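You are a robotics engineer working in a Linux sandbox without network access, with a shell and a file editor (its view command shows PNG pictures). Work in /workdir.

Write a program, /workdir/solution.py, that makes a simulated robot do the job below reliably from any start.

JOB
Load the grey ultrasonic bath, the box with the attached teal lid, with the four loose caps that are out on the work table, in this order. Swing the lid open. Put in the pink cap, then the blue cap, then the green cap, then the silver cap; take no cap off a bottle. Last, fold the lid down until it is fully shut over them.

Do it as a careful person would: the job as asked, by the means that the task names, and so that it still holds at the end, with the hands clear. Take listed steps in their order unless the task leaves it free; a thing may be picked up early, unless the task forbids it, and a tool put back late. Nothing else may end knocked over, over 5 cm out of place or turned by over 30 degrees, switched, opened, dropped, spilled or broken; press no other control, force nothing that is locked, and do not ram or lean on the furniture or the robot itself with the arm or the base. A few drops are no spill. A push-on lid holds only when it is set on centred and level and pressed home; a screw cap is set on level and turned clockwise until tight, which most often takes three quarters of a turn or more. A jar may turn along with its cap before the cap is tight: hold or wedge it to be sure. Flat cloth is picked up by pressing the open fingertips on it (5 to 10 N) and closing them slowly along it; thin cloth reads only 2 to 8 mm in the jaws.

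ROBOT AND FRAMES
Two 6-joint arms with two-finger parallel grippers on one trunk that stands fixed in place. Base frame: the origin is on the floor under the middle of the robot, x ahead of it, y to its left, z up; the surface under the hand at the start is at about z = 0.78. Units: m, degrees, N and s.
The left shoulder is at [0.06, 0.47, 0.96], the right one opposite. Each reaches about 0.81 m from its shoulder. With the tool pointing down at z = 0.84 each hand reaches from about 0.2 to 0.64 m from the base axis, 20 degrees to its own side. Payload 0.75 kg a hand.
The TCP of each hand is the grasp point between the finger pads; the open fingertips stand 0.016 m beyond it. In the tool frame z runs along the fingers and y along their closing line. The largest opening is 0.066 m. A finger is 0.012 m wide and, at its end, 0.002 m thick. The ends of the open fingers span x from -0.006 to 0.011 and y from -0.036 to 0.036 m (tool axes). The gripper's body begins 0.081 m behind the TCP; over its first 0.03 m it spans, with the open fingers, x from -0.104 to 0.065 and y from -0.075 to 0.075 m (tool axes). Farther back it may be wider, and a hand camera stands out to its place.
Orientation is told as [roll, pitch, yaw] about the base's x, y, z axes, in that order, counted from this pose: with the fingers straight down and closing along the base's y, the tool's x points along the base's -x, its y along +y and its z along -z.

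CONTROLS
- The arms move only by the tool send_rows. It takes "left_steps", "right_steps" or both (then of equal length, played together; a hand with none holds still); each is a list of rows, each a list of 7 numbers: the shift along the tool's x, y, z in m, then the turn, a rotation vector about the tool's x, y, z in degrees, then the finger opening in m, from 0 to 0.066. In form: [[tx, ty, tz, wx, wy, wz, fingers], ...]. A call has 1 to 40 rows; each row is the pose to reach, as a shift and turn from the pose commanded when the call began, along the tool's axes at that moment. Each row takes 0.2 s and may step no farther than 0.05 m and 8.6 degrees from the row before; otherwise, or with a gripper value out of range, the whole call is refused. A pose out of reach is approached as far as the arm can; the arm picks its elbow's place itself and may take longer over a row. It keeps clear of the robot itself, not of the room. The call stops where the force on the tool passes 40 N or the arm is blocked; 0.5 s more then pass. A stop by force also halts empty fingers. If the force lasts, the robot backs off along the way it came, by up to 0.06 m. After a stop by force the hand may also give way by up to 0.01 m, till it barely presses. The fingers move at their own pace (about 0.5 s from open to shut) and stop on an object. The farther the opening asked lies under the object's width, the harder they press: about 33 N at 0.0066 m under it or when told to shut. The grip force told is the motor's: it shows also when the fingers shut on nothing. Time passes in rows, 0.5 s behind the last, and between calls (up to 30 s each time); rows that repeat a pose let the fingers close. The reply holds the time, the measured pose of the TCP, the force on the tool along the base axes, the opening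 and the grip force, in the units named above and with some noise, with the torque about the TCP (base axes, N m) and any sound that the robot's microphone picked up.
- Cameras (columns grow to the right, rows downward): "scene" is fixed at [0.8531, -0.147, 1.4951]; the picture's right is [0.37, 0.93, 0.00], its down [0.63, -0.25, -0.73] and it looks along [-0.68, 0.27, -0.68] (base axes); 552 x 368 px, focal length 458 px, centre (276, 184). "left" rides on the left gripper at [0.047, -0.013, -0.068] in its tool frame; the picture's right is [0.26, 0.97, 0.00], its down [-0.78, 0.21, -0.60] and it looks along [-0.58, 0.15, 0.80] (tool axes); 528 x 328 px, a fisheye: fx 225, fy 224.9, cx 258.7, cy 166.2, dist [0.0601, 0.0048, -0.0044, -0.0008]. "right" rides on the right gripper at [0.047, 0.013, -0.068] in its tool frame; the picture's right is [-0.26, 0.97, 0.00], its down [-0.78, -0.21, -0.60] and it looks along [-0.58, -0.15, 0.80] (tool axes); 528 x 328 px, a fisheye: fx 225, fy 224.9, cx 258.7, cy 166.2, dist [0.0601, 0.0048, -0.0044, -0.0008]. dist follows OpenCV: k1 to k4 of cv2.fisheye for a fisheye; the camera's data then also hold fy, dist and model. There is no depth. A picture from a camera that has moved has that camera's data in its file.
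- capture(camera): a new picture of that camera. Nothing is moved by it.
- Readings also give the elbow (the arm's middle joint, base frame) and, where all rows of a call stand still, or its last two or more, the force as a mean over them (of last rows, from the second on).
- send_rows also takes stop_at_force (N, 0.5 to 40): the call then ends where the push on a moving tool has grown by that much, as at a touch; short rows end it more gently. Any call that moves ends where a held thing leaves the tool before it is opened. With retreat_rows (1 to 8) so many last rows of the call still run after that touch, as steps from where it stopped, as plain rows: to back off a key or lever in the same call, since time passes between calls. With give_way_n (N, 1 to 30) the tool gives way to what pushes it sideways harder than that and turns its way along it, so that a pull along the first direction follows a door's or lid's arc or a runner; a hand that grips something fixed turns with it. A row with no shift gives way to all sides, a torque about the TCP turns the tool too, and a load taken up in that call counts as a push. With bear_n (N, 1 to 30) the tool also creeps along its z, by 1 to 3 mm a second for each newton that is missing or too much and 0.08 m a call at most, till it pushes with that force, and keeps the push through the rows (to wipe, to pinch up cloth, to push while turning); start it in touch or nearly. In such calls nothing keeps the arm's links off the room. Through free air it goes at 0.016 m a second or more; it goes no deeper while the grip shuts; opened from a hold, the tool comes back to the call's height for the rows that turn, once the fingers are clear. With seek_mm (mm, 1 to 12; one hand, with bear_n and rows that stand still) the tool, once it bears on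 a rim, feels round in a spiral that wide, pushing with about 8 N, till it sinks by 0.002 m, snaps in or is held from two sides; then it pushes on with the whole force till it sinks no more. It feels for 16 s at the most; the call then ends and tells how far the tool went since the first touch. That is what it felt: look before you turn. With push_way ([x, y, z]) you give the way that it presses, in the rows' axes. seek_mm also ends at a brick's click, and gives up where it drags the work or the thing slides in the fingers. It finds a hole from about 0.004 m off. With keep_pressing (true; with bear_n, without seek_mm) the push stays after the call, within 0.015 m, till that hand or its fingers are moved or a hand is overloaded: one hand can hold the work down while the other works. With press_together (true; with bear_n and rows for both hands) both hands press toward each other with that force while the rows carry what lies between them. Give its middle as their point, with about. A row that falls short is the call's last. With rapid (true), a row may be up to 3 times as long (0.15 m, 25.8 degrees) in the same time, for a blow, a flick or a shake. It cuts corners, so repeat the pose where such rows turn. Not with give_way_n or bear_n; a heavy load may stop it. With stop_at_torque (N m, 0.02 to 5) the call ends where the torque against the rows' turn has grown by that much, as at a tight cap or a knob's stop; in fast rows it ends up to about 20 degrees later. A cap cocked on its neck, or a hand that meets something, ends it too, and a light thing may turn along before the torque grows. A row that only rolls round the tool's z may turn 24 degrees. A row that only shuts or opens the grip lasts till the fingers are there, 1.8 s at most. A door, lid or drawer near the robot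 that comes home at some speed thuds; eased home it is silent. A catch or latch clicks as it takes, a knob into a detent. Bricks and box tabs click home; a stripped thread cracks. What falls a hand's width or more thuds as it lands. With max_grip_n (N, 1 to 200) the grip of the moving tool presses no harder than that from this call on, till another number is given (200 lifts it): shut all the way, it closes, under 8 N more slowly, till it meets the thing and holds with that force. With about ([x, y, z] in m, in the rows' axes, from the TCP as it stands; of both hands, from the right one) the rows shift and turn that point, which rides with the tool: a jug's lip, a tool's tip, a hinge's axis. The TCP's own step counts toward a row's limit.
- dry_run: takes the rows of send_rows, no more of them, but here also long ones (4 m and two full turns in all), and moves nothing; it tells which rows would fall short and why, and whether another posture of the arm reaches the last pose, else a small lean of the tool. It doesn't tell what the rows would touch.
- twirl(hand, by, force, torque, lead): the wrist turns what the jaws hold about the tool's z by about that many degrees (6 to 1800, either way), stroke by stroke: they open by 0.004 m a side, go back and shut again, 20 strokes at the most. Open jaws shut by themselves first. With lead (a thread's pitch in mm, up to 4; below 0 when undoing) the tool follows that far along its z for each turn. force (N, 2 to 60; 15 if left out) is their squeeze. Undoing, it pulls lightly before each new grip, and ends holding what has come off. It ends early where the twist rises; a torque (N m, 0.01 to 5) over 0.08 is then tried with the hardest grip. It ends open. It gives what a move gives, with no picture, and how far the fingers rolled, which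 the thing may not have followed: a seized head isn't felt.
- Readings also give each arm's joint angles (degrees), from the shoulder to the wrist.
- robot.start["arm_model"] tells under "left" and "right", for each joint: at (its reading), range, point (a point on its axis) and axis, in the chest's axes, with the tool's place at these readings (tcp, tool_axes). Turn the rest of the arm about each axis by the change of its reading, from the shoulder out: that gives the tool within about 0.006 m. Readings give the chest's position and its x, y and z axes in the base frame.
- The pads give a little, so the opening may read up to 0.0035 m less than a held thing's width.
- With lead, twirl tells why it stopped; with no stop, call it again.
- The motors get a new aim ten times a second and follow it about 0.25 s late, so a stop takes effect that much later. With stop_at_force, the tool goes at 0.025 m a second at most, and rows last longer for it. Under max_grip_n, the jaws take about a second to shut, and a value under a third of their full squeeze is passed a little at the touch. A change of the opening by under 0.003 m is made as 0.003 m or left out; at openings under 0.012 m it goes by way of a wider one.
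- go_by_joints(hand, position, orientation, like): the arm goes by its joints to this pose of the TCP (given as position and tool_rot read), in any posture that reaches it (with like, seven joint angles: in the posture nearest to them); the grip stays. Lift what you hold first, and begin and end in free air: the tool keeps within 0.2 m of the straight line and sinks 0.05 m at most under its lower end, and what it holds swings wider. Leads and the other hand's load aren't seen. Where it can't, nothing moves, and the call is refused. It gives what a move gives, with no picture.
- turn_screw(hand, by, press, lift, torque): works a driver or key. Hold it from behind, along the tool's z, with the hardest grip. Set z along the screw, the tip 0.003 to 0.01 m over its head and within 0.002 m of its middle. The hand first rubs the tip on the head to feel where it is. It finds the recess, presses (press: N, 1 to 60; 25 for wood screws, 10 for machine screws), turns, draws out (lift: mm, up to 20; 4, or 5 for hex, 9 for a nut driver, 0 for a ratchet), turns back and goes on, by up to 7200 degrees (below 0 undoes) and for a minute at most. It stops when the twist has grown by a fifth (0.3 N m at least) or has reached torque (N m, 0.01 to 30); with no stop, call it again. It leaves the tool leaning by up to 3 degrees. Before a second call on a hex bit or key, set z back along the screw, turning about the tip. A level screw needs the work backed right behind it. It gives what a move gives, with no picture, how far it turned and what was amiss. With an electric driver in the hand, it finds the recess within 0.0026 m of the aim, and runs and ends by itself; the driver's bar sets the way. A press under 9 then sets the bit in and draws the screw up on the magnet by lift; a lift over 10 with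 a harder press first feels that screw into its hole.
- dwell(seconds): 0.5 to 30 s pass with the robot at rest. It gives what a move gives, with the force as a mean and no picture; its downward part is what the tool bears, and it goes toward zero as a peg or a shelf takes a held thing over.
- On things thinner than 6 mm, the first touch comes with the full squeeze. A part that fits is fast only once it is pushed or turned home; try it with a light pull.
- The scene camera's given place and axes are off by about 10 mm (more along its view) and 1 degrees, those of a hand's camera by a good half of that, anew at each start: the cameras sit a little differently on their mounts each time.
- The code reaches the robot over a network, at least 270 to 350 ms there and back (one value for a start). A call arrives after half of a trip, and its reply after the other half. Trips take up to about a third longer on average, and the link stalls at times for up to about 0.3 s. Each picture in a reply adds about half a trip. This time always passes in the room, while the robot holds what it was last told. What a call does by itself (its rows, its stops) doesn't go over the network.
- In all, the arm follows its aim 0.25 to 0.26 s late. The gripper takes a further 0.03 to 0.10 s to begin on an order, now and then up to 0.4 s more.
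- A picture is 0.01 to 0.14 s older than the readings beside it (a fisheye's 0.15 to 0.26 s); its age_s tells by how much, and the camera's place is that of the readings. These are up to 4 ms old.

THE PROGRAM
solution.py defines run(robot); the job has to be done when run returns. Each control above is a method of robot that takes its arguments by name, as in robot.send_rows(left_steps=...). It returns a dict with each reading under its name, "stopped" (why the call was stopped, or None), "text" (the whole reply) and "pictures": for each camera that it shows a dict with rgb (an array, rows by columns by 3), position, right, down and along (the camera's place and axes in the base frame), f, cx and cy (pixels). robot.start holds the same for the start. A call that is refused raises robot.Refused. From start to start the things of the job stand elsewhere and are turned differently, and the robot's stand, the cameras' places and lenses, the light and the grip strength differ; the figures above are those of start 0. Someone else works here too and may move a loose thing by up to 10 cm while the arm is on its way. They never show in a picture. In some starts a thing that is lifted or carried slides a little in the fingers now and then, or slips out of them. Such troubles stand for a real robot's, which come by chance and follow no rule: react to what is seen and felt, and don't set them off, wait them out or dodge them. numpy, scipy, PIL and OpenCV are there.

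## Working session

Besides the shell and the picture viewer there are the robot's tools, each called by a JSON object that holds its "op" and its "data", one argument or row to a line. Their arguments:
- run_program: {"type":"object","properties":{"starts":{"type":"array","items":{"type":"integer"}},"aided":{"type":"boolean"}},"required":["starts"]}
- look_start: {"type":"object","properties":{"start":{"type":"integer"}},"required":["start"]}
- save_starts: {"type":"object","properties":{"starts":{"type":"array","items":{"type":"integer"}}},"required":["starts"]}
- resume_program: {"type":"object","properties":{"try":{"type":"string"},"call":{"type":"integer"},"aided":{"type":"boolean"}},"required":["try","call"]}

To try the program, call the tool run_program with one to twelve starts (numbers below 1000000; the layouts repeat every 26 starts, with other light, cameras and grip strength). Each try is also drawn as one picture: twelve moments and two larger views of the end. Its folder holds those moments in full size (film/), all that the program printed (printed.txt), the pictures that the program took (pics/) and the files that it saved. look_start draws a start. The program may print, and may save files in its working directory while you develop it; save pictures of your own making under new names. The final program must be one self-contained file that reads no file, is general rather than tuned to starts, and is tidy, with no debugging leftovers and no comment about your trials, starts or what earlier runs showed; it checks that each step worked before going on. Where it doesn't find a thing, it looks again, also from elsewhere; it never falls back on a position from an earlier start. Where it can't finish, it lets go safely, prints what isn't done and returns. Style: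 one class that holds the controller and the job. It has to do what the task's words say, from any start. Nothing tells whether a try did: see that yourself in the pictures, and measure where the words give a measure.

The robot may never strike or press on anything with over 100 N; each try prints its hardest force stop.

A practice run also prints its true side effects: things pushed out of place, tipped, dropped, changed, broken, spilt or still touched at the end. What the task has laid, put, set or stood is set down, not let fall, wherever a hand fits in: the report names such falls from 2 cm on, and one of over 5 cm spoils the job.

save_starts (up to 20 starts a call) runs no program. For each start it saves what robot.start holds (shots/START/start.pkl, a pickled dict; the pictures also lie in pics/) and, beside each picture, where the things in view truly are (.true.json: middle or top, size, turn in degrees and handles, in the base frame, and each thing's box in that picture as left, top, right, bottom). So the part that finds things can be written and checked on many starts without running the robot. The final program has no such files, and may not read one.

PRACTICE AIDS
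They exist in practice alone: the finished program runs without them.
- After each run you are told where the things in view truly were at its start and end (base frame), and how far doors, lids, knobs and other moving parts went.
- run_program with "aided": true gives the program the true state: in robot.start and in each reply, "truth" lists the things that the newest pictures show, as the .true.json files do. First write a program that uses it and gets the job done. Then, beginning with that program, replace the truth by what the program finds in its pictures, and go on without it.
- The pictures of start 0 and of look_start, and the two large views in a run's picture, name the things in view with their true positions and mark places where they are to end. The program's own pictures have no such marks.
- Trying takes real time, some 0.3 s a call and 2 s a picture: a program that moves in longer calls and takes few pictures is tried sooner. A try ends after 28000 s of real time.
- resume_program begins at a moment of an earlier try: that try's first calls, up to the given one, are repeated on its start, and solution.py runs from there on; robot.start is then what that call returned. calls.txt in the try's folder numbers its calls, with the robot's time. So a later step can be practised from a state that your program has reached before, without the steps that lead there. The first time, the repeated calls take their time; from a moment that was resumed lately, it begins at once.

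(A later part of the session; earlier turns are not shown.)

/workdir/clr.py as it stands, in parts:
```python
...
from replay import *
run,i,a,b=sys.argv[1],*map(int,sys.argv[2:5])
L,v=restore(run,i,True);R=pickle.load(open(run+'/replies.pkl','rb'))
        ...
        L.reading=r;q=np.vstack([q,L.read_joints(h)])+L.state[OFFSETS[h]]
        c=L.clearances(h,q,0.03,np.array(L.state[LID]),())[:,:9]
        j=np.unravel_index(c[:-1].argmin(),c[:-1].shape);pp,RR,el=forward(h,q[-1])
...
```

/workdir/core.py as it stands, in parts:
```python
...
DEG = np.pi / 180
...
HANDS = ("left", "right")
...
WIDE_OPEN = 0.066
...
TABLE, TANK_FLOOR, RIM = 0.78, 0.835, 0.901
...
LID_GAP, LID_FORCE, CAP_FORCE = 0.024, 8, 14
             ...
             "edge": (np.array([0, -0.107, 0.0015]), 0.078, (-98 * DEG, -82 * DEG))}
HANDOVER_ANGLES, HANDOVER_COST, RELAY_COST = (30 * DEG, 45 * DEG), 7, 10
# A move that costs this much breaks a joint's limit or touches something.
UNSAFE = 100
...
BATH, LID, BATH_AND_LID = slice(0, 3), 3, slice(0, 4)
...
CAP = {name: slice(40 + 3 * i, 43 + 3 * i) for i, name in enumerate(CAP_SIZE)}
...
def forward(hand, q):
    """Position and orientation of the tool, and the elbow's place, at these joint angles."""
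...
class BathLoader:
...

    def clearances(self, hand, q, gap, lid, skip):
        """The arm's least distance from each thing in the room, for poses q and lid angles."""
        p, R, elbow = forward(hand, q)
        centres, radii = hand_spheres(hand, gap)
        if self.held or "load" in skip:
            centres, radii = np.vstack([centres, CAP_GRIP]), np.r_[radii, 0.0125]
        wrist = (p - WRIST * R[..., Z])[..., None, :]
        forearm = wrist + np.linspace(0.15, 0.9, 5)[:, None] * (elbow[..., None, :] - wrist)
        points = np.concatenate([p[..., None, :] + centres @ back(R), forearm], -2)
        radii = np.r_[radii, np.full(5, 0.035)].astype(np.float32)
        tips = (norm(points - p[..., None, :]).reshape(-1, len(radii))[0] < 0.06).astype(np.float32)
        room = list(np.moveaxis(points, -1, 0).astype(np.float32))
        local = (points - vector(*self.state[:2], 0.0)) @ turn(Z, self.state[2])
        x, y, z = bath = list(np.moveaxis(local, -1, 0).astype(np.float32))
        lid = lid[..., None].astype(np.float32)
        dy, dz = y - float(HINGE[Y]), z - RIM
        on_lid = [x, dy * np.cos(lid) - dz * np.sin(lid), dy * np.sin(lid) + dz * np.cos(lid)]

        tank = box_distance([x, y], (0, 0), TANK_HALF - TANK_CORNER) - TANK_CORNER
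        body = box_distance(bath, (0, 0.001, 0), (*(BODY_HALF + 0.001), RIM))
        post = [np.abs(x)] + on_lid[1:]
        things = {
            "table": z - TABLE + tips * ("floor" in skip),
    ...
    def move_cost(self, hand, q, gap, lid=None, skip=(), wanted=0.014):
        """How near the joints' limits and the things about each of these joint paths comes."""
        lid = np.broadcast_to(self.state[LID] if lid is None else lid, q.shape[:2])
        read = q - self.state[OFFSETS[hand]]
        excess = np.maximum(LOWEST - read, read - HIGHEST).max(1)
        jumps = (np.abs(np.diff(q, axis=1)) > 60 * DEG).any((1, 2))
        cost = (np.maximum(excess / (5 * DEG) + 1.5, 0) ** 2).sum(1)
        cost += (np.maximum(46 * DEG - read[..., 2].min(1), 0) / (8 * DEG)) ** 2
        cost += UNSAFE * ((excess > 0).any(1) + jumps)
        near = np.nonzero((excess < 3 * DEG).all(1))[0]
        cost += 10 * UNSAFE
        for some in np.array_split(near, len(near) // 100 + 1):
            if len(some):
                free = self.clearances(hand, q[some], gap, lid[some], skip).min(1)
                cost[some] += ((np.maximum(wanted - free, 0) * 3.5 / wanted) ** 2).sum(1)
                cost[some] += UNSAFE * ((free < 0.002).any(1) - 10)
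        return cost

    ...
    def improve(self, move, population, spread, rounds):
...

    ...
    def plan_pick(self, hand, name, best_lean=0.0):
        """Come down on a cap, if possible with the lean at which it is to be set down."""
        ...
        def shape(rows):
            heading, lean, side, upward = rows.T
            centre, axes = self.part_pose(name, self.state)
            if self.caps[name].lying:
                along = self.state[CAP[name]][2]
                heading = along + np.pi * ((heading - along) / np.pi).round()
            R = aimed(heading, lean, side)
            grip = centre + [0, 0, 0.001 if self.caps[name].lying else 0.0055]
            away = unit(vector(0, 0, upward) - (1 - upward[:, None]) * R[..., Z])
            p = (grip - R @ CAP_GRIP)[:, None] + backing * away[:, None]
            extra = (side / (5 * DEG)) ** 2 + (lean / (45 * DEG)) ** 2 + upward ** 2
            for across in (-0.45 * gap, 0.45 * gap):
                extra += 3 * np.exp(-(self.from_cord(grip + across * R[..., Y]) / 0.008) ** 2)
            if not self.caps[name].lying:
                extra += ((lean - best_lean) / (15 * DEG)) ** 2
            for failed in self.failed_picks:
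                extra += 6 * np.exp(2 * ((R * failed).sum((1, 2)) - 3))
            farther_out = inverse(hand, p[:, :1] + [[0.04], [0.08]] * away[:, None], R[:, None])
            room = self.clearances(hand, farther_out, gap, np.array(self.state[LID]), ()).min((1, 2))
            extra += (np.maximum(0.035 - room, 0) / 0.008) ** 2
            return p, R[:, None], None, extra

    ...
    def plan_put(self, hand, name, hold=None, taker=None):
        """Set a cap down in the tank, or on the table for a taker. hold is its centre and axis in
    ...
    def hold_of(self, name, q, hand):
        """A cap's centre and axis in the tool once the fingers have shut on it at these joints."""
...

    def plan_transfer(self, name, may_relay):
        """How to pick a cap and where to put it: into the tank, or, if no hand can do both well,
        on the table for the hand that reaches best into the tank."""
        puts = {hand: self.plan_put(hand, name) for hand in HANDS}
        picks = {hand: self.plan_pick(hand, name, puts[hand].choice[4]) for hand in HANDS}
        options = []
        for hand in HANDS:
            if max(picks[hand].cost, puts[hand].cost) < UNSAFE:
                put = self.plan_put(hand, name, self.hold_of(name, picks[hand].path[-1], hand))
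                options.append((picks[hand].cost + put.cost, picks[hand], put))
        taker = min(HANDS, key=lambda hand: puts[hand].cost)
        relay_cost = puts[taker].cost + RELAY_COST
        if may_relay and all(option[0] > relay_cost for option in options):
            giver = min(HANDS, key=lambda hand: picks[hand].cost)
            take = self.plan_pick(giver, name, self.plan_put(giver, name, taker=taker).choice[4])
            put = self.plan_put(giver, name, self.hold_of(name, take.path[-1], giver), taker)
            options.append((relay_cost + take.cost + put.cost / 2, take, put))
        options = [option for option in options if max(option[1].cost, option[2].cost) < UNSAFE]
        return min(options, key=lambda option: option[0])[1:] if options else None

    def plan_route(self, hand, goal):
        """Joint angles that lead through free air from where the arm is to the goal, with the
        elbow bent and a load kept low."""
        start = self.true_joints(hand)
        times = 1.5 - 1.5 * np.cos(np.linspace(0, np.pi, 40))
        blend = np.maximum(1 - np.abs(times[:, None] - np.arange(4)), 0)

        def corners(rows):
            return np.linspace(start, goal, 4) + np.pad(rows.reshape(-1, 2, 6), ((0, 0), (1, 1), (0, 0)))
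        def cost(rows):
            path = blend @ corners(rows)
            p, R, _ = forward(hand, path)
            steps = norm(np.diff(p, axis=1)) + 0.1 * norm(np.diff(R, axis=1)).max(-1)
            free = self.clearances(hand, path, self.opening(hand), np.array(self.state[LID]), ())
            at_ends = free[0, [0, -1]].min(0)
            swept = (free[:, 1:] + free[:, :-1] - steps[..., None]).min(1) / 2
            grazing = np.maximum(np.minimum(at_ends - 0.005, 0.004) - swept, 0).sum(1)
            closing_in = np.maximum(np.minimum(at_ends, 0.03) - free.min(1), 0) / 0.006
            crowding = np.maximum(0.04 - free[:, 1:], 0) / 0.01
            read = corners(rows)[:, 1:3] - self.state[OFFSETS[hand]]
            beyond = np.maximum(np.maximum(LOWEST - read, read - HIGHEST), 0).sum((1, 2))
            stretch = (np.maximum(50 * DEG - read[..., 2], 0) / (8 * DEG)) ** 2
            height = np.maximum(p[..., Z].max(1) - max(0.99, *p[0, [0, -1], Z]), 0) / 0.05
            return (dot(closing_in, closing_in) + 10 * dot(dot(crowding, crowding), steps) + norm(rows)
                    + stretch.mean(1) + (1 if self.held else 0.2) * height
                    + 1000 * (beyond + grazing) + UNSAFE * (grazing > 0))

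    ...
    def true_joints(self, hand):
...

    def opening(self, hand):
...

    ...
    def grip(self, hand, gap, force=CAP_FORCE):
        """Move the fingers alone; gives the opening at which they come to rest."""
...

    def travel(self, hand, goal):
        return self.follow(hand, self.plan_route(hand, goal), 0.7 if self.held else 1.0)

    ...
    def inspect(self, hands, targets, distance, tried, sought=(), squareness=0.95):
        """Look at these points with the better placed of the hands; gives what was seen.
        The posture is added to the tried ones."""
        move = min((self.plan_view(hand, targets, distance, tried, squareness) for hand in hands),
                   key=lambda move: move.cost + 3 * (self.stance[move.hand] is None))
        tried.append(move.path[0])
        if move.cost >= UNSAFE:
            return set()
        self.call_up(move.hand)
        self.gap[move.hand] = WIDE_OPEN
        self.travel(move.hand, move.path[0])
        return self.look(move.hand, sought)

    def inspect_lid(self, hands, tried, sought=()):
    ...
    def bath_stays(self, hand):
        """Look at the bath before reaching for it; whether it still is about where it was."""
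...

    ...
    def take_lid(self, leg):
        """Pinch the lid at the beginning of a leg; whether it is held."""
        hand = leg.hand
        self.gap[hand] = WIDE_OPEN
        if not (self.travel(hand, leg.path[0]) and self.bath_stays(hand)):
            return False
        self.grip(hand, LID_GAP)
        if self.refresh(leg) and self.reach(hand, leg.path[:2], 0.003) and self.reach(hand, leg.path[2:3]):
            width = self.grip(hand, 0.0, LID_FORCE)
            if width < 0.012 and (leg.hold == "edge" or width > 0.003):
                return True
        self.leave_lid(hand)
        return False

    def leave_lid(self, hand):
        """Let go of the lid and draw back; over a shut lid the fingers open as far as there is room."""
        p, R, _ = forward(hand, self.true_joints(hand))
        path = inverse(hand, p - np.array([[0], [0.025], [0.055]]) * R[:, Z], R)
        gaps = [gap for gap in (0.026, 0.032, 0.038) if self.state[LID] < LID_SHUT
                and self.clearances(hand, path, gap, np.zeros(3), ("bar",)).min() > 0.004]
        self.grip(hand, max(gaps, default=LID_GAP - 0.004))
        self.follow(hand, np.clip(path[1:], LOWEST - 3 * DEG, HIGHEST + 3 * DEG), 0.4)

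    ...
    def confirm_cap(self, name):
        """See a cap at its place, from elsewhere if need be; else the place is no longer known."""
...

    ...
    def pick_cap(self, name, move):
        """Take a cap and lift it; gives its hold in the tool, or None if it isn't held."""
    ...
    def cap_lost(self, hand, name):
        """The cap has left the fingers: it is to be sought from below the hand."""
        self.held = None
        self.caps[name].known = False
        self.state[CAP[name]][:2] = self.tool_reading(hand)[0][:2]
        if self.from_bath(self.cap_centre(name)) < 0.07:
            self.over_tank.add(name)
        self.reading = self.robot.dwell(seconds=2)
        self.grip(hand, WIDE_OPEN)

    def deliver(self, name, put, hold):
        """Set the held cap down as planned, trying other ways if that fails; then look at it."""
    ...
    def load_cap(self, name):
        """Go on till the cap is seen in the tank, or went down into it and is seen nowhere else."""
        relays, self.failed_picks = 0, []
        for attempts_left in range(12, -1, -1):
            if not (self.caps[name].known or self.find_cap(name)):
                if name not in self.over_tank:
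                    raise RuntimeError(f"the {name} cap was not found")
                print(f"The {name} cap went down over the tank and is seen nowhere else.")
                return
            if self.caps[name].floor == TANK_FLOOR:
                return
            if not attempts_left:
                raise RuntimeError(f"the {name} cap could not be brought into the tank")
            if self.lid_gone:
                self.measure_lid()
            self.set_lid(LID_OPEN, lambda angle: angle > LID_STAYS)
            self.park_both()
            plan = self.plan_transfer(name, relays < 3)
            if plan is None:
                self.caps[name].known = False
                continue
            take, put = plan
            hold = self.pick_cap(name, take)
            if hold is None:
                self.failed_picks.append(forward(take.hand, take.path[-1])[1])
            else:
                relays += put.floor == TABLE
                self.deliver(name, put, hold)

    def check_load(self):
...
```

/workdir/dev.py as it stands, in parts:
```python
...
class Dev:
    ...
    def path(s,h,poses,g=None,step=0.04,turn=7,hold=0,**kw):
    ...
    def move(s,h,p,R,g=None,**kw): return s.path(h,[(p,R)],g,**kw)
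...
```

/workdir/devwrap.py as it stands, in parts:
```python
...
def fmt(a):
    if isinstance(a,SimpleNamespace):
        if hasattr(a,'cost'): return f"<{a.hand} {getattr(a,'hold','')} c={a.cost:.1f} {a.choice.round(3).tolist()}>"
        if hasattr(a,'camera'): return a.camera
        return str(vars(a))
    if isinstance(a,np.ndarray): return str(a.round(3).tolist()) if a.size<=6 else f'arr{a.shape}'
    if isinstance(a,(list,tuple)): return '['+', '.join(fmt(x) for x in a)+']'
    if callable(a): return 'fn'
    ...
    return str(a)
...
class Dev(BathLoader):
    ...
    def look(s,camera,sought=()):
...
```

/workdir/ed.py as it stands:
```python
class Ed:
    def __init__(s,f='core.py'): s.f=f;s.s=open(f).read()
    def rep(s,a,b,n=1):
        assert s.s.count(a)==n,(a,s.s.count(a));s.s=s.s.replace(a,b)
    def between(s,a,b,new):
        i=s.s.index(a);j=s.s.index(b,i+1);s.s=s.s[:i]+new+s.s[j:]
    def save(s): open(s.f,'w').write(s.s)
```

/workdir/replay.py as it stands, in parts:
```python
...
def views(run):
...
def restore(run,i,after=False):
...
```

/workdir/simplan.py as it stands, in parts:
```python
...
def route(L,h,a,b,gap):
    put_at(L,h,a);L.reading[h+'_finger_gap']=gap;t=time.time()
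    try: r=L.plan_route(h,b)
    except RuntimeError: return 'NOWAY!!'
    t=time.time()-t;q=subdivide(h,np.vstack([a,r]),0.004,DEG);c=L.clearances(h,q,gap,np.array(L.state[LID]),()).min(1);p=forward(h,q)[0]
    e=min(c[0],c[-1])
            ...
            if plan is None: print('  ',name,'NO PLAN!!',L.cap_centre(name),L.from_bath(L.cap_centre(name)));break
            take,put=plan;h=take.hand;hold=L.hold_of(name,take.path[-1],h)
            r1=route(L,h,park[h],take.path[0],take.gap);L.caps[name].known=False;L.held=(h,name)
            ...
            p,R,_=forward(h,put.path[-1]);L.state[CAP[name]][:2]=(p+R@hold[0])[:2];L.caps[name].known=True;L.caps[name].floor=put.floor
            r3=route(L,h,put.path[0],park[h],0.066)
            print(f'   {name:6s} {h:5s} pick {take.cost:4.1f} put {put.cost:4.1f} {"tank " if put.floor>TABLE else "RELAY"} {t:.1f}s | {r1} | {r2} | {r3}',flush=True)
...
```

```bash
cd /workdir && A="runs/014_start12 runs/014_start2 runs/014_start24 runs/014_start3 runs/015_start1 runs/015_start10 runs/015_start11 runs/015_start14 runs/015_start15 runs/015_start4 runs/015_start5 runs/015_start6"; B="runs/015_start7 runs/015_start8 runs/015_start9 runs/016_start1040 runs/016_start17 runs/016_start18 runs/016_start19 runs/016_start20 runs/016_start21 runs/016_start22 runs/016_start23 runs/016_start25"; export OMP_NUM_THREADS=1; python3 simplan.py 0 0 $A > s0.txt & python3 simplan.py 0 0 $B > s1.txt; wait; cat s0.txt s1.txt | cut -c1-120
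```

```text
runs/014_start12 [0.494 0.019 1.926]
   pink   left  pick  2.2 put 10.5 tank  3.1s | 42/42 z1.10 0.0s | 38/38 z0.99 0.5s | 38/38 z1.11 0.0s
   blue   right pick  1.2 put  0.0 RELAY 5.6s | 52/52 z1.10 0.0s | 32/32 z0.96 0.4s | 32/32 z1.10 0.0s
   blue   left  pick  0.1 put 12.2 tank  2.8s | 18/18 z1.11 0.5s | 18/18 z1.08 0.4s | 35/35 z1.11 0.0s
   green  left  pick  0.4 put 12.4 tank  3.1s | 33/33 z1.10 0.0s | 27/27 z0.98 0.5s | 27/27 z1.11 0.0s
   silver left  pick  2.3 put 23.5 tank  3.0s | 23/27 z1.21 0.5s | 20/27 z1.09 0.5s | 31/31 z1.11 0.0s
runs/014_start2 [ 0.492 -0.003  3.09 ]
   pink   left  pick  0.2 put  2.5 tank  2.8s | 50/50 z1.10 0.0s | 43/48 z0.97 0.4s | 49/49 z1.10 0.0s
   blue   right pick  0.2 put  0.0 RELAY 4.8s | 46/46 z1.10 0.0s | 20/20 z0.96 0.5s | 20/20 z1.14 0.5s
   blue   left  pick  0.3 put  6.8 tank  3.4s | 44/44 z1.10 0.0s | 44/44 z0.98 0.4s | 52/52 z1.10 0.0s
   green  left  pick  0.2 put 16.9 tank  3.4s | 53/53 z1.10 0.0s | 41/54 z0.98 0.5s | 56/56 z1.11 0.0s
   silver right pick  1.3 put  0.0 RELAY 4.4s | 53/53 z1.10 0.0s | 52/52 z0.91 0.0s | 94/94 z1.10 0.0s
   silver right pick  0.3 put  0.0 RELAY 4.1s | 53/53 z1.10 0.0s | 34/35 z1.07 0.5s | 35/35 z1.11 0.4s
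   silver left  pick  0.1 put 18.4 tank  2.6s | 54/54 z1.10 0.0s | 39/58 z0.98 0.4s | 59/59 z1.11 0.0s
runs/014_start24 [ 0.541  0.043 -1.455]
   pink   left  pick  0.2 put  4.8 tank  2.3s | 53/53 z1.10 0.0s | 43/52 z0.99 0.4s | 51/51 z1.10 0.0s
   blue   left  pick  1.5 put  7.4 tank  2.3s | 39/52 z1.10 0.4s | 40/55 z0.97 0.4s | 50/50 z1.10 0.0s
   green  left  pick  0.1 put 17.9 tank  2.2s | 54/54 z1.10 0.0s | 30/30 z0.99 0.4s | 30/30 z1.11 0.0s
   silver left  pick  3.1 put 13.9 tank  2.7s | 27/27 z1.10 0.0s | 27/27 z0.98 0.4s | 32/32 z1.10 0.0s
runs/014_start3 [ 0.449 -0.031 -0.081]
   pink   left  pick  1.2 put  0.7 RELAY 4.5s | 52/52 z1.10 0.0s | 31/31 z0.91 0.4s | 15/15 z1.10 0.4s
   pink   right pick  4.3 put  6.3 tank  3.4s | 32/32 z1.10 0.4s | 37/37 z0.99 0.4s | 43/43 z1.10 0.0s
   blue   right pick  0.1 put  1.5 tank  2.7s | 54/54 z1.10 0.0s | 43/48 z0.97 0.4s | 50/50 z1.10 0.0s
   green  left  pick  1.4 put 18.5 tank  5.6s | 25/25 z1.10 0.0s | 14/15 z1.11 0.4s | 15/15 z1.17 0.4s
   silver right pick  0.0 put 12.1 tank  2.9s | 54/54 z1.10 0.0s | 39/50 z0.98 0.4s | 50/50 z1.11 0.0s
runs/015_start1 [ 0.415  0.042 -2.275]
   pink   left  pick  0.2 put  4.3 tank  2.9s | 53/53 z1.10 0.0s | 49/54 z0.98 0.4s | 50/50 z1.10 0.0s
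   blue   right pick  0.1 put  5.1 tank  2.9s | 23/23 z1.10 0.0s | 23/23 z1.09 0.4s | 43/45 z1.10 0.4s
   green  left  pick  0.2 put 13.8 tank  3.2s | 53/53 z1.10 0.0s | 39/47 z0.98 0.4s | 34/34 z1.11 0.0s
   silver right pick  1.1 put 14.1 tank  3.7s | 20/20 z1.10 0.4s | 20/20 z1.24 0.4s | 24/24 z1.10 0.4s
runs/015_start10 [ 0.506  0.038 -2.041]
   pink   left  pick  0.2 put  4.7 tank  2.5s | 53/53 z1.10 0.0s | 41/48 z0.98 0.4s | 46/46 z1.10 0.0s
   blue   right pick  0.2 put 14.5 tank  4.5s | 40/40 z1.10 0.0s | 38/40 z0.98 0.4s | 39/45 z1.11 0.5s
   green  left  pick  0.6 put 15.7 tank  2.5s | 52/52 z1.10 0.0s | 42/49 z0.99 0.4s | 51/51 z1.10 0.0s
   silver right pick  0.1 put  0.0 RELAY 4.4s | 49/53 z1.10 0.0s | 40/55 z0.94 0.4s | 46/69 z1.10 0.0s
   silver left  pick  0.4 put  0.0 RELAY 5.0s | 45/45 z1.10 0.0s | 42/45 z0.91 0.0s | 84/84 z1.10 0.0s
   silver left  pick  0.0 put  0.0 RELAY 4.4s | 54/54 z1.10 0.0s | 77/77 z0.91 0.0s | 80/80 z1.10 0.0s
runs/015_start11 [ 0.419  0.049 -3.017]
   pink   left  pick  0.2 put  1.4 tank  2.9s | 40/40 z1.10 0.0s | 37/43 z0.99 0.4s | 45/45 z1.10 0.0s
   blue   right pick  1.2 put  4.3 RELAY 4.6s | 52/52 z1.10 0.0s | 19/19 z0.93 0.4s | 4/4 z1.10 0.4s
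   blue   left  pick  9.6 put  5.4 tank  6.0s | 17/17 z1.11 0.4s | 14/17 z1.09 0.4s | 49/49 z1.11 0.0s
   green  left  pick  0.8 put  9.4 tank  3.2s | 49/49 z1.10 0.0s | 37/37 z0.98 0.4s | 37/37 z1.11 0.0s
   silver right pick  0.6 put  4.3 RELAY 5.7s | 53/53 z1.10 0.0s | 24/24 z0.95 0.4s | 17/17 z1.10 0.5s
   silver left  pick 10.1 put 14.2 tank  6.6s | 17/17 z1.12 0.5s | 16/17 z1.11 0.4s | 48/48 z1.10 0.0s
runs/015_start14 [ 0.369 -0.054 -0.076]
   pink   left  pick  0.0 put 14.2 tank  5.2s | 55/55 z1.10 0.0s | 22/22 z1.02 0.5s | 22/22 z1.12 0.5s
   blue   right pick  0.3 put  1.6 tank  3.9s | 43/43 z1.10 0.0s | 41/48 z0.97 0.5s | 49/49 z1.10 0.0s
   green  left  pick  0.6 put  7.2 RELAY 6.0s | 52/52 z1.10 0.0s | 27/27 z0.91 0.5s | 13/13 z1.10 0.5s
   green  left  pick  1.1 put  7.2 RELAY 5.5s | 35/35 z1.10 0.0s | 32/34 z0.91 0.0s | 25/25 z1.10 0.0s
   green  left  pick  0.7 put  7.2 RELAY 5.4s | 49/49 z1.10 0.0s | 49/49 z0.91 0.0s | 55/55 z1.10 0.0s
   silver right pick  0.2 put  1.8 tank  3.5s | 43/43 z1.10 0.0s | 39/46 z0.97 0.5s | 49/49 z1.10 0.0s
runs/015_start15 [ 0.505  0.037 -3.02 ]
   pink   left  pick  0.2 put  2.6 tank  2.7s | 54/54 z1.10 0.0s | 45/51 z0.97 0.5s | 48/48 z1.10 0.0s
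   blue   right pick  0.1 put  0.0 RELAY 4.0s | 31/31 z1.10 0.0s | 31/31 z0.99 0.5s | 39/52 z1.10 0.0s
   blue   left  pick  0.2 put  2.7 tank  2.9s | 40/44 z1.10 0.0s | 41/44 z0.99 0.4s | 54/54 z1.10 0.0s
   green  left  pick  0.0 put 13.5 tank  2.6s | 50/50 z1.10 0.0s | 40/53 z0.98 0.4s | 55/55 z1.11 0.0s
   silver right pick  0.1 put  0.0 RELAY 4.9s | 31/31 z1.10 0.0s | 31/31 z0.91 0.4s | 45/58 z1.10 0.5s
   silver left  pick  0.1 put 13.7 tank  3.2s | 53/53 z1.10 0.0s | 42/55 z0.98 0.5s | 46/46 z1.10 0.0s
runs/015_start4 [ 0.41   0.055 -2.981]
   pink   left  pick  1.5 put  2.3 tank  3.5s | 48/48 z1.10 0.0s | 43/43 z0.98 0.4s | 51/51 z1.10 0.0s
   blue   right pick  0.0 put 13.9 tank  5.3s | 36/36 z1.10 0.0s | 17/17 z1.08 0.4s | 15/15 z1.21 0.5s
   green  left  pick  0.8 put  3.1 tank  3.4s | 48/48 z1.10 0.0s | 43/43 z0.97 0.4s | 44/44 z1.10 0.0s
   silver right pick  0.8 put  5.3 RELAY 6.2s | 53/53 z1.10 0.0s | 21/21 z0.91 0.0s | 21/21 z1.10 0.0s
   silver left  pick  9.5 put  8.4 tank  4.1s | 16/16 z1.10 0.5s | 16/16 z1.04 0.4s | 38/38 z1.10 0.0s
runs/015_start5 [ 0.444  0.032 -1.359]
   pink   left  pick  0.1 put  1.3 tank  3.2s | 53/53 z1.10 0.0s | 39/47 z0.97 0.5s | 27/49 z1.10 0.0s
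   blue   right pick  0.2 put  2.3 tank  3.0s | 42/42 z1.10 0.0s | 43/43 z0.98 0.5s | 50/50 z1.10 0.0s
   green  left  pick  0.0 put  8.9 tank  3.0s | 50/50 z1.10 0.0s | 39/39 z0.99 0.5s | 32/39 z1.11 0.0s
   silver right pick  0.1 put 17.8 tank  3.9s | 42/46 z1.10 0.0s | 40/47 z0.98 0.5s | 54/54 z1.10 0.0s
runs/015_start6 [ 0.4    0.008 -0.176]
   pink   left  pick  0.1 put  7.4 tank  3.2s | 39/40 z1.10 0.0s | 35/40 z1.08 0.4s | 43/43 z1.10 0.5s
   blue   right pick  0.1 put  1.6 tank  3.5s | 54/54 z1.10 0.0s | 42/47 z0.99 0.5s | 49/49 z1.10 0.0s
   green  left  pick  2.1 put  9.3 tank  3.4s | 20/20 z1.10 0.5s | 20/20 z1.08 0.4s | 33/33 z1.11 0.5s
   silver right pick  0.1 put 14.8 tank  4.2s | 53/53 z1.10 0.0s | 41/58 z0.98 0.5s | 56/56 z1.11 0.0s
runs/015_start7 [0.428 0.002 2.391]
   pink   left  pick  0.1 put  2.2 tank  3.4s | 54/54 z1.10 0.0s | 46/50 z0.97 0.7s | 46/46 z1.10 0.0s
   blue   right pick  0.9 put 13.3 tank  5.9s | 18/18 z1.10 0.5s | 18/18 z1.14 0.4s | 19/19 z1.12 0.5s
   green  left  pick  0.1 put  4.9 tank  2.9s | 54/54 z1.10 0.0s | 40/53 z0.97 0.4s | 53/53 z1.11 0.0s
   silver right pick  0.9 put 13.9 tank  3.5s | 21/21 z1.10 0.5s | 18/18 z1.18 0.5s | 18/18 z1.11 0.5s
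runs/015_start8 [ 0.351  0.002 -2.81 ]
   pink   left  pick  0.2 put  3.0 tank  3.6s | 54/54 z1.10 0.0s | 41/45 z0.98 0.4s | 47/47 z1.10 0.0s
   blue   right pick  0.0 put  5.6 tank  4.1s | 32/32 z1.10 0.0s | 32/32 z1.09 0.4s | 39/39 z1.10 0.4s
   green  left  pick  0.3 put  6.9 tank  3.4s | 53/53 z1.10 0.0s | 42/54 z0.97 0.4s | 53/53 z1.10 0.0s
   silver right pick  0.6 put  8.0 tank  3.6s | 25/25 z1.10 0.0s | 25/25 z1.08 0.4s | 34/34 z1.10 0.4s
runs/015_start9 [ 0.364  0.004 -0.441]
   pink   left  pick  0.1 put  2.8 tank  3.2s | 45/45 z1.10 0.0s | 37/43 z1.13 0.4s | 44/44 z1.11 0.5s
   blue   right pick  0.1 put  9.5 tank  3.2s | 54/54 z1.10 0.0s | 46/52 z0.98 0.4s | 47/47 z1.10 0.0s
   green  left  pick  0.3 put  6.8 tank  3.3s | 26/26 z1.10 0.0s | 25/26 z1.16 0.4s | 38/38 z1.10 0.4s
   silver right pick  0.2 put  9.1 tank  3.3s | 53/53 z1.10 0.0s | 41/55 z0.97 0.4s | 48/48 z1.10 0.0s
runs/016_start1040 [ 0.43   0.026 -0.214]
   pink   left  pick  0.1 put  6.9 tank  2.6s | 43/43 z1.10 0.0s | 39/43 z1.17 0.4s | 45/45 z1.10 0.4s
   blue   right pick  0.2 put  2.3 tank  2.7s | 48/48 z1.10 0.0s | 41/50 z0.97 0.4s | 52/52 z1.11 0.0s
   green  left  pick  0.2 put  7.4 tank  2.9s | 27/27 z1.10 0.0s | 24/27 z1.12 0.4s | 34/34 z1.10 0.4s
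   silver right pick  0.2 put  9.5 tank  3.4s | 53/53 z1.10 0.0s | 40/54 z0.97 0.4s | 55/55 z1.11 0.0s
runs/016_start17 [ 0.48  -0.037 -0.455]
   pink   left  pick  0.3 put 15.6 tank  4.1s | 17/17 z1.10 0.5s | 17/17 z1.15 0.4s | 38/38 z1.10 0.5s
   blue   right pick  0.2 put  2.7 tank  2.5s | 53/53 z1.10 0.0s | 48/50 z0.97 0.4s | 50/50 z1.10 0.0s
   green  right pick  8.7 put 13.3 tank  2.9s | 41/43 z1.11 0.5s | 36/43 z1.00 0.4s | 51/51 z1.10 0.0s
   silver right pick  0.2 put 15.9 tank  3.4s | 50/50 z1.10 0.0s | 50/50 z0.99 0.4s | 56/56 z1.11 0.0s
runs/016_start18 [ 0.449  0.01  -2.114]
   pink   left  pick  0.1 put  2.2 tank  2.7s | 48/48 z1.10 0.0s | 40/48 z0.97 0.4s | 50/50 z1.10 0.0s
   blue   right pick  0.3 put  7.4 tank  2.8s | 45/45 z1.10 0.0s | 42/45 z1.04 0.4s | 46/47 z1.10 0.4s
   green  left  pick  0.1 put 16.5 tank  3.7s | 39/39 z1.10 0.0s | 40/41 z0.97 0.5s | 34/34 z1.10 0.0s
   silver right pick  0.0 put 10.6 tank  3.5s | 35/35 z1.10 0.0s | 35/35 z0.98 0.4s | 37/37 z1.10 0.4s
runs/016_start19 [ 0.399 -0.061 -1.971]
   pink   left  pick  0.2 put  2.5 tank  2.9s | 53/53 z1.10 0.0s | 43/48 z0.98 0.5s | 48/48 z1.11 0.0s
   blue   right pick  0.1 put  1.8 tank  3.2s | 29/32 z1.10 0.0s | 32/32 z1.08 0.4s | 42/42 z1.10 0.5s
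   green  left  pick  0.0 put 16.4 tank  4.1s | 54/54 z1.10 0.0s | 41/57 z0.98 0.6s | 60/60 z1.11 0.0s
   silver right pick  0.5 put  7.7 tank  3.4s | 22/22 z1.10 0.5s | 22/22 z1.15 0.5s | 29/29 z1.10 0.5s
runs/016_start20 [ 0.415  0.086 -3.147]
   pink   left  pick  0.2 put  1.4 tank  3.2s | 42/42 z1.10 0.0s | 44/44 z0.98 0.4s | 45/45 z1.10 0.0s
   blue   right pick  0.5 put  1.3 RELAY 4.3s | 53/53 z1.10 0.0s | 20/20 z0.95 0.4s | 20/20 z1.10 0.0s
   blue   left  pick  3.6 put  2.7 tank  3.3s | 24/24 z1.11 0.4s | 24/24 z1.08 0.4s | 49/49 z1.10 0.0s
   green  left  pick  0.7 put  7.8 tank  3.1s | 41/41 z1.10 0.0s | 37/37 z0.99 0.4s | 37/37 z1.10 0.0s
   silver right pick  0.6 put  1.2 RELAY 5.4s | 53/53 z1.10 0.0s | 48/52 z0.91 0.0s | 52/52 z1.10 0.0s
   silver left  pick  3.1 put  7.3 tank  3.3s | 22/22 z1.35 0.4s | 22/22 z1.19 0.4s | 32/32 z1.11 0.0s
runs/016_start21 [ 0.497 -0.032 -2.427]
   pink   left  pick  0.5 put  8.7 tank  2.5s | 53/53 z1.10 0.0s | 40/53 z0.99 0.4s | 53/53 z1.10 0.0s
   blue   right pick  0.1 put  9.1 tank  2.5s | 32/32 z1.10 0.0s | 32/32 z1.07 0.4s | 35/35 z1.11 0.5s
   green  left  pick  0.5 put 10.2 tank  3.2s | 53/53 z1.10 0.0s | 48/56 z0.98 0.4s | 52/52 z1.10 0.0s
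   silver right pick  0.1 put 12.5 tank  3.4s | 54/54 z1.10 0.0s | 36/36 z0.98 0.4s | 36/36 z1.10 0.5s
runs/016_start22 [ 0.406 -0.04   3.04 ]
   pink   left  pick  0.1 put  2.2 tank  3.4s | 51/51 z1.10 0.0s | 41/47 z0.98 0.5s | 50/50 z1.11 0.0s
   blue   right pick  0.4 put  6.1 tank  3.4s | 33/33 z1.10 0.0s | 32/32 z1.08 0.4s | 32/32 z1.10 0.5s
   green  left  pick  0.2 put  3.4 tank  4.5s | 53/53 z1.10 0.0s | 49/49 z0.97 0.4s | 46/46 z1.10 0.0s
   silver right pick  1.2 put  6.3 tank  3.7s | 21/21 z1.10 0.5s | 21/21 z1.12 0.4s | 36/36 z1.11 0.5s
runs/016_start23 [ 0.432 -0.038  2.966]
   pink   left  pick  0.2 put  2.1 tank  2.9s | 53/53 z1.10 0.0s | 47/49 z0.97 0.5s | 51/51 z1.10 0.0s
   blue   right pick  4.1 put  0.2 RELAY 5.0s | 52/52 z1.10 0.0s | 36/52 z1.07 0.4s | 39/42 z1.10 0.4s
   blue   left  pick  0.2 put  4.8 tank  3.7s | 53/53 z1.10 0.0s | 40/55 z0.97 0.4s | 50/50 z1.10 0.0s
   green  left  pick  1.0 put 13.5 tank  3.7s | 54/54 z1.10 0.0s | 45/51 z0.98 0.4s | 50/50 z1.11 0.0s
   silver left  pick  0.1 put 17.2 tank  3.9s | 53/53 z1.10 0.0s | 43/56 z0.98 0.4s | 40/40 z1.11 0.0s
runs/016_start25 [ 0.392  0.018 -0.77 ]
   pink   left  pick  0.1 put  2.7 tank  3.4s | 46/46 z1.10 0.0s | 32/46 z1.15 0.5s | 39/49 z1.11 0.5s
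   blue   right pick  0.1 put  5.0 tank  3.2s | 49/49 z1.10 0.0s | 38/38 z0.99 0.4s | 36/36 z1.11 0.0s
   green  left  pick  1.6 put  7.9 tank  3.3s | 29/29 z1.10 0.0s | 29/29 z1.09 2.2s | 37/37 z1.10 0.5s
   silver right pick  0.0 put 15.5 tank  4.7s | 43/43 z1.10 0.0s | 44/48 z0.98 0.6s | 48/48 z1.10 0.0s
```

```bash
cd /workdir && python3 - <<'E'
from ed import Ed
e=Ed()
e.between('''    def plan_transfer(self, name, may_relay):''','''    def plan_route(self''','''    def plan_carry(self, hand, name, taker=None):
        """One hand's pick of a cap and its put, matched to each other."""
        put = self.plan_put(hand, name, taker=taker)
        take = self.plan_pick(hand, name, put.choice[4])
        ease = put.cost
        if max(take.cost, put.cost) < UNSAFE:
            put = self.plan_put(hand, name, self.hold_of(name, take.path[-1], hand), taker)
        return SimpleNamespace(take=take, put=put, ease=ease, cost=take.cost + put.cost)

    def plan_transfer(self, name, may_relay):
        """How to pick a cap and where to put it: into the tank, or, if no hand can do both well,
        on the table for the hand that reaches best into the tank."""
        options = [self.plan_carry(hand, name) for hand in HANDS]
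        giver = min(options, key=lambda option: option.take.cost).take.hand
        best = min(options, key=lambda option: option.ease)
        if may_relay and all(option.cost > best.ease + RELAY_COST for option in options):
            relay = self.plan_carry(giver, name, best.put.hand)
            place = self.state[CAP[name]].copy()
            self.state[CAP[name]][:2] = relay.put.choice[:2]
            relay.cost += self.plan_carry(best.put.hand, name).cost + RELAY_COST - relay.put.cost / 2
            self.state[CAP[name]] = place
            options.append(relay)
        options = [option for option in options if max(option.take.cost, option.put.cost) < UNSAFE]
        return min(options, key=lambda option: option.cost, default=None)

''')
e.rep('30 * DEG, 45 * DEG), 7, 10','30 * DEG, 45 * DEG), 7, 7')
e.rep('''            take, put = plan
            hold = self.pick_cap(name, take)
            if hold is None:
                self.failed_picks.append(forward(take.hand, take.path[-1])[1])
            else:
                relays += put.floor == TABLE
                self.deliver(name, put, hold)
''','''            hold = self.pick_cap(name, plan.take)
            if hold is None:
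                self.failed_picks.append(forward(plan.take.hand, plan.take.path[-1])[1])
            else:
                relays += plan.put.floor == TABLE
                self.deliver(name, plan.put, hold)
''')
e.rep('''            free = self.clearances(hand, path, self.opening(hand), np.array(self.state[LID]), ())
''','''            free = self.clearances(hand, path, max(self.gap[hand], 0.02))
''')
e.rep('''            room = self.clearances(hand, farther_out, gap, np.array(self.state[LID]), ()).min((1, 2))
''','''            room = self.clearances(hand, farther_out, gap).min((1, 2))
''')
e.rep('''    def clearances(self, hand, q, gap, lid, skip):''','''    def clearances(self, hand, q, gap, skip=(), lid=None):''')
e.rep('''        lid = lid[..., None].astype(np.float32)''','''        lid = np.array(self.state[LID] if lid is None else lid, np.float32)[..., None]''')
e.rep('self.clearances(hand, q[some], gap, lid[some], skip)','self.clearances(hand, q[some], gap, skip, lid[some])')
e.rep('self.clearances(hand, path, gap, np.zeros(3), ("bar",))','self.clearances(hand, path, gap, ("bar",))')
e.rep('''    def travel(self, hand, goal):''','''    def open_up(self, hand):
        """Free the camera's view by opening the fingers wide, if there is room for that."""
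        room = self.clearances(hand, self.true_joints(hand), WIDE_OPEN).min()
        if self.gap[hand] < WIDE_OPEN and room > 0.012:
            self.grip(hand, WIDE_OPEN)

    def travel(self, hand, goal):''')
e.rep('''        self.gap[move.hand] = WIDE_OPEN
        self.travel(move.hand, move.path[0])
''','''        self.travel(move.hand, move.path[0])
        self.open_up(move.hand)
''')
e.rep('''        self.gap[hand] = WIDE_OPEN
        if not (self.travel(hand, leg.path[0]) and self.bath_stays(hand)):
            return False
        self.grip(hand, LID_GAP)
''','''        self.gap[hand] = LID_GAP
        if not self.travel(hand, leg.path[0]):
            return False
        self.open_up(hand)
        if not self.bath_stays(hand):
            return False
        self.grip(hand, LID_GAP)
''')
e.rep('''        self.reading = self.robot.dwell(seconds=2)
        self.grip(hand, WIDE_OPEN)
''','''        self.reading = self.robot.dwell(seconds=2)
        self.grip(hand, LID_GAP)
''')
e.rep('''        self.grip(hand, WIDE_OPEN)
        self.look(hand)
        self.confirm_cap(name)''','''        self.open_up(hand)
        self.look(hand)
        self.confirm_cap(name)''')
e.save()
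e=Ed('simplan.py')
e.rep("take,put=plan;","take,put=plan.take,plan.put;")
e.rep("L.reading[h+'_finger_gap']=gap;","L.gap[h]=gap;")
e.rep("L.clearances(h,q,gap,np.array(L.state[LID]),())","L.clearances(h,q,gap)")
e.rep("park[h],0.066)","park[h],put.gap)")
e.save()
e=Ed('clr.py');e.rep("0.03,np.array(L.state[LID]),())","0.03)");e.save()
e=Ed('devwrap.py')
e.rep("        if hasattr(a,'cost'):","        if hasattr(a,'take'): return f'[{fmt(a.take)} {fmt(a.put)} total {a.cost:.1f}]'\n        if hasattr(a,'cost'):");e.save()
E
cat > simall.sh <<'E'
A="runs/014_start12 runs/014_start2 runs/014_start24 runs/014_start3 runs/015_start1 runs/015_start10 runs/015_start11 runs/015_start13 runs/015_start14 runs/015_start15 runs/015_start4 runs/015_start5 runs/015_start6"; B="runs/015_start7 runs/015_start8 runs/015_start9 runs/016_start1040 runs/016_start16 runs/016_start17 runs/016_start18 runs/016_start19 runs/016_start20 runs/016_start21 runs/016_start22 runs/016_start23 runs/016_start25"; export OMP_NUM_THREADS=1; python3 simplan.py $1 $2 $A > s0.txt 2>&1 & python3 simplan.py $1 $2 $B > s1.txt 2>&1; wait
E
chmod +x simall.sh; ./simall.sh 0.1 1; cat s0.txt s1.txt | awk '/^runs/ || /!!/ || /RELAY/ || $4>8 || $6>20 || /Error/' | cut -c1-120
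```

```text
runs/014_start12 [0.494 0.019 1.926]
   blue   right pick  1.0 put  0.0 RELAY 7.0s | 30/38 z1.10 0.0s | 37/38 z0.98 0.5s | 45/45 z1.10 0.0s
   silver right pick  0.0 put  0.0 RELAY 5.7s | 54/54 z1.10 0.0s | 37/37 z0.99 0.5s | 37/37 z1.10 0.5s
   silver NO PLAN!! [0.291 0.003 0.794] 0.139628425387522
runs/014_start2 [ 0.492 -0.003  3.09 ]
   blue   right pick  0.8 put  0.1 RELAY 6.0s | 18/18 z1.10 0.4s | 18/18 z1.01 0.4s | 40/47 z1.10 0.4s
   silver right pick  0.5 put  0.0 RELAY 5.9s | 53/53 z1.10 0.0s | 21/21 z0.99 0.4s | 21/21 z1.10 0.4s
runs/014_start24 [ 0.541  0.043 -1.455]
   blue   right pick  0.1 put  0.0 RELAY 5.6s | 54/54 z1.10 0.0s | 67/74 z0.91 0.0s | 82/82 z1.10 0.0s
   silver right pick  0.2 put  0.0 RELAY 5.4s | 52/52 z1.10 0.0s | 57/57 z0.91 0.0s | 57/57 z1.10 0.0s
runs/014_start3 [ 0.449 -0.031 -0.081]
   green  left  pick  1.0 put  0.7 RELAY 8.2s | 52/52 z1.10 0.0s | 46/53 z0.91 0.0s | 51/51 z1.10 0.0s
runs/015_start1 [ 0.415  0.042 -2.275]
runs/015_start10 [ 0.506  0.038 -2.041]
   green  left  pick  0.0 put  0.0 RELAY 6.2s | 41/41 z1.10 0.0s | 47/47 z0.91 0.0s | 87/87 z1.10 0.0s
   silver NO PLAN!! [ 0.452 -0.151  0.794] 0.10446372930674902
runs/015_start11 [ 0.419  0.049 -3.017]
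   silver right pick  0.7 put  4.8 RELAY 7.2s | 53/53 z1.10 0.0s | 14/14 z0.94 0.4s | 14/14 z1.10 0.5s
   silver left  pick  8.3 put 11.3 tank  7.3s | 16/17 z1.10 0.4s | 14/17 z1.14 0.4s | 57/57 z1.10 0.0s
runs/015_start13 [0.447 0.022 2.362]
   blue   right pick  0.6 put  0.6 RELAY 6.8s | 52/52 z1.10 0.0s | 20/20 z0.95 0.4s | 20/20 z1.10 0.0s
   silver right pick  0.9 put  0.2 RELAY 7.0s | 53/53 z1.10 0.0s | 19/19 z1.06 0.4s | 18/19 z1.44 0.4s
runs/015_start14 [ 0.369 -0.054 -0.076]
runs/015_start15 [ 0.505  0.037 -3.02 ]
   blue   right pick  0.3 put  0.0 RELAY 4.8s | 19/19 z1.10 0.4s | 19/19 z0.95 0.4s | 35/35 z1.10 0.4s
runs/015_start4 [ 0.41   0.055 -2.981]
runs/015_start5 [ 0.444  0.032 -1.359]
   silver right pick  0.0 put  0.1 RELAY 6.6s | 54/54 z1.10 0.0s | 68/68 z0.91 0.0s | 67/67 z1.10 0.0s
runs/015_start6 [ 0.4    0.008 -0.176]
runs/015_start7 [0.428 0.002 2.391]
   blue   right pick  0.7 put  0.9 RELAY 7.4s | 52/52 z1.10 0.0s | 20/22 z1.10 0.5s | 22/22 z1.27 0.5s
runs/015_start8 [ 0.351  0.002 -2.81 ]
runs/015_start9 [ 0.364  0.004 -0.441]
runs/016_start1040 [ 0.43   0.026 -0.214]
runs/016_start16 [ 0.399 -0.031 -0.147]
   pink   left  pick  7.6 put  9.2 RELAY 7.5s | 51/51 z1.10 0.0s | 36/36 z1.11 0.4s | 36/36 z1.11 0.4s
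runs/016_start17 [ 0.48  -0.037 -0.455]
   pink   left  pick  0.1 put  0.1 RELAY 6.3s | 35/35 z1.10 0.0s | 35/35 z0.99 0.4s | 51/57 z1.10 0.0s
runs/016_start18 [ 0.449  0.01  -2.114]
runs/016_start19 [ 0.399 -0.061 -1.971]
   green  left  pick  0.1 put  0.7 RELAY 7.0s | 48/48 z1.10 0.0s | 38/48 z0.92 0.4s | 48/48 z1.10 0.0s
runs/016_start20 [ 0.415  0.086 -3.147]
   blue   right pick  1.0 put  1.2 RELAY 6.4s | 52/52 z1.10 0.0s | 55/57 z0.91 0.0s | 69/69 z1.10 0.0s
   silver right pick  0.5 put  1.2 RELAY 7.3s | 52/52 z1.10 0.0s | 45/52 z0.91 0.0s | 58/58 z1.10 0.0s
runs/016_start21 [ 0.497 -0.032 -2.427]
runs/016_start22 [ 0.406 -0.04   3.04 ]
runs/016_start23 [ 0.432 -0.038  2.966]
runs/016_start25 [ 0.392  0.018 -0.77 ]
```

```bash
cd /workdir && cat > tankmap.py <<'E'
from replay import *
for run in sys.argv[1:]:
    V=views(run);i=next(i for i,d in enumerate(V) if 'after' in d and d['after'][3]>1.5 and d['camera']!='scene')
    L,v=restore(run,i,True);print(run,L.state[:4])
    for c in L.caps.values(): c.known=False
    for h in HANDS:
        m=L.plan_put(h,'pink');print(h,round(m.cost,1),m.choice)
        if m.cost>60: continue
        lo,hi=[b.copy() for b in m.bounds]
        for y in (0.022,0.011,0,-0.011,-0.022):
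            row=[]
            for x in np.linspace(-.052,.052,9):
                lo[:2]=hi[:2]=x,y;m.bounds=(lo,hi);L.improve(m,L.rng.uniform(lo,hi,(1500,7)),0.25,7)
                row.append(m.cost-2*np.exp(-(x/.022)**2)-1.5*np.exp(-(y/.012)**2))
            print(' '.join(f'{min(c,999):4.0f}' for c in row),flush=True)
E
export OMP_NUM_THREADS=1; python3 tankmap.py runs/014_start12 runs/014_start24 runs/015_start15 > s0.txt & python3 tankmap.py runs/015_start10 runs/014_start2 runs/016_start17 > s1.txt; wait; cat s0.txt s1.txt
```

```text
runs/014_start12 [0.494 0.019 1.926 1.724]
left 7.8 [-0.    -0.005  0.002  0.642  0.075 -0.334  0.528]
  16  120  117   12   10   13  124  124  124
  13   13   14    7    6    9  121  122  124
  12   10    6    7    4   16   14  121  123
  14   10    8    6    6    8   14  122  122
  18   13   11   10    9    8   14  123  126
right 129.0 [-0.052  0.012  0.004 -1.222  0.951 -0.033  0.6  ]
runs/014_start24 [ 0.541  0.043 -1.455  1.656]
left 2.8 [-0.017  0.02   0.002 -3.053  0.384  0.102  0.292]
  20   13    5    3    3    4    5    8    9
 120   19    8    3    4    4    7    8   10
 124  120   13    6    6    7    9   10   11
 124  121  114   15   11   12   14  120   16
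 125  123  120  118   20  122  122  123  124
right 120.5 [ 0.029 -0.022  0.002 -3.026  0.956  0.037  0.997]
runs/015_start15 [ 0.505  0.037 -3.02   1.693]
left 2.7 [ 0.021  0.019  0.005  1.67   0.324 -0.056  0.533]
   9    4    3    3    3    3    3    6   15
   9    5    3    3    2    2    5    9   20
   9    7    9    6    4    4    7   12  121
  20   14   16   13   11   10   12  116  121
 124  123  121  121  121  118  117  123  124
right 125.0 [ 0.046  0.004  0.004 -3.013  0.96   0.209  0.599]
runs/015_start10 [ 0.506  0.038 -2.041  1.629]
left 2.4 [-0.029  0.02   0.002  2.776  0.365 -0.145  0.168]
  11    5    4    3    3    4    4    7   19
  13    6    6    6    8    8    8   11   14
 115   10   13   10   11   12   13  119  120
 122  119  118  120  118  117  120  121  122
 124  123  121  122  121  121  121  123  124
right 13.0 [-0.006  0.008  0.01   3.079  0.406 -0.321  0.335]
  23  126  123   14   12   13  119  123  123
 118  124   20   13   10   13  121  122  125
 121  124   20   14   11   15  121  122  124
 124  123  122  118   12   18  123  122  124
 127  126  125  124  124  124  124  124  125
runs/014_start2 [ 0.492 -0.003  3.09   1.71 ]
left 2.9 [ 0.014  0.018  0.003  1.525  0.341 -0.146  0.334]
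   9    6    5    3    4    3    3   12  119
  10    8    6    6    3    4    8   14  118
  14    9    7    6    4    6   13   16  121
  20  121   14   13   12   15  114  121  123
 123  123  120  120  123  123  122  123  125
right 17.5 [ 0.018 -0.017  0.011  1.01  -0.378 -0.06   0.706]
 165  154  148  143  140  139  134  131  129
 141  135   27   22   19  131  128  127  126
  31   23   21   15   13   17  127  126  126
  37  130   18   16   14   13  125  125  125
 133  131   23   20   17   16  119  123  125
runs/016_start17 [ 0.48  -0.037 -0.455  1.755]
left 15.9 [ 0.002 -0.006  0.008 -2.316  0.176  0.435  0.274]
 125  123  123   27  122  127  136  144  163
 124  123  121   21   15   17  127  131  137
 124  123  121   18   12   16   19  128  131
 124  124  120   16   13   18  126  129  128
 126  123  125   14   15   18  125  129  129
right 2.5 [-0.03   0.019  0.004 -1.895  0.34  -0.066  0.762]
  10    4    3    3    3    3    3    7   13
  11    5    4    6    4    6    5    9   14
  13    9    8    9    9    8   11   12   15
 118   17  117  114   13  118  115  116  122
 122  123  122  120  122  122  122  122  124
```

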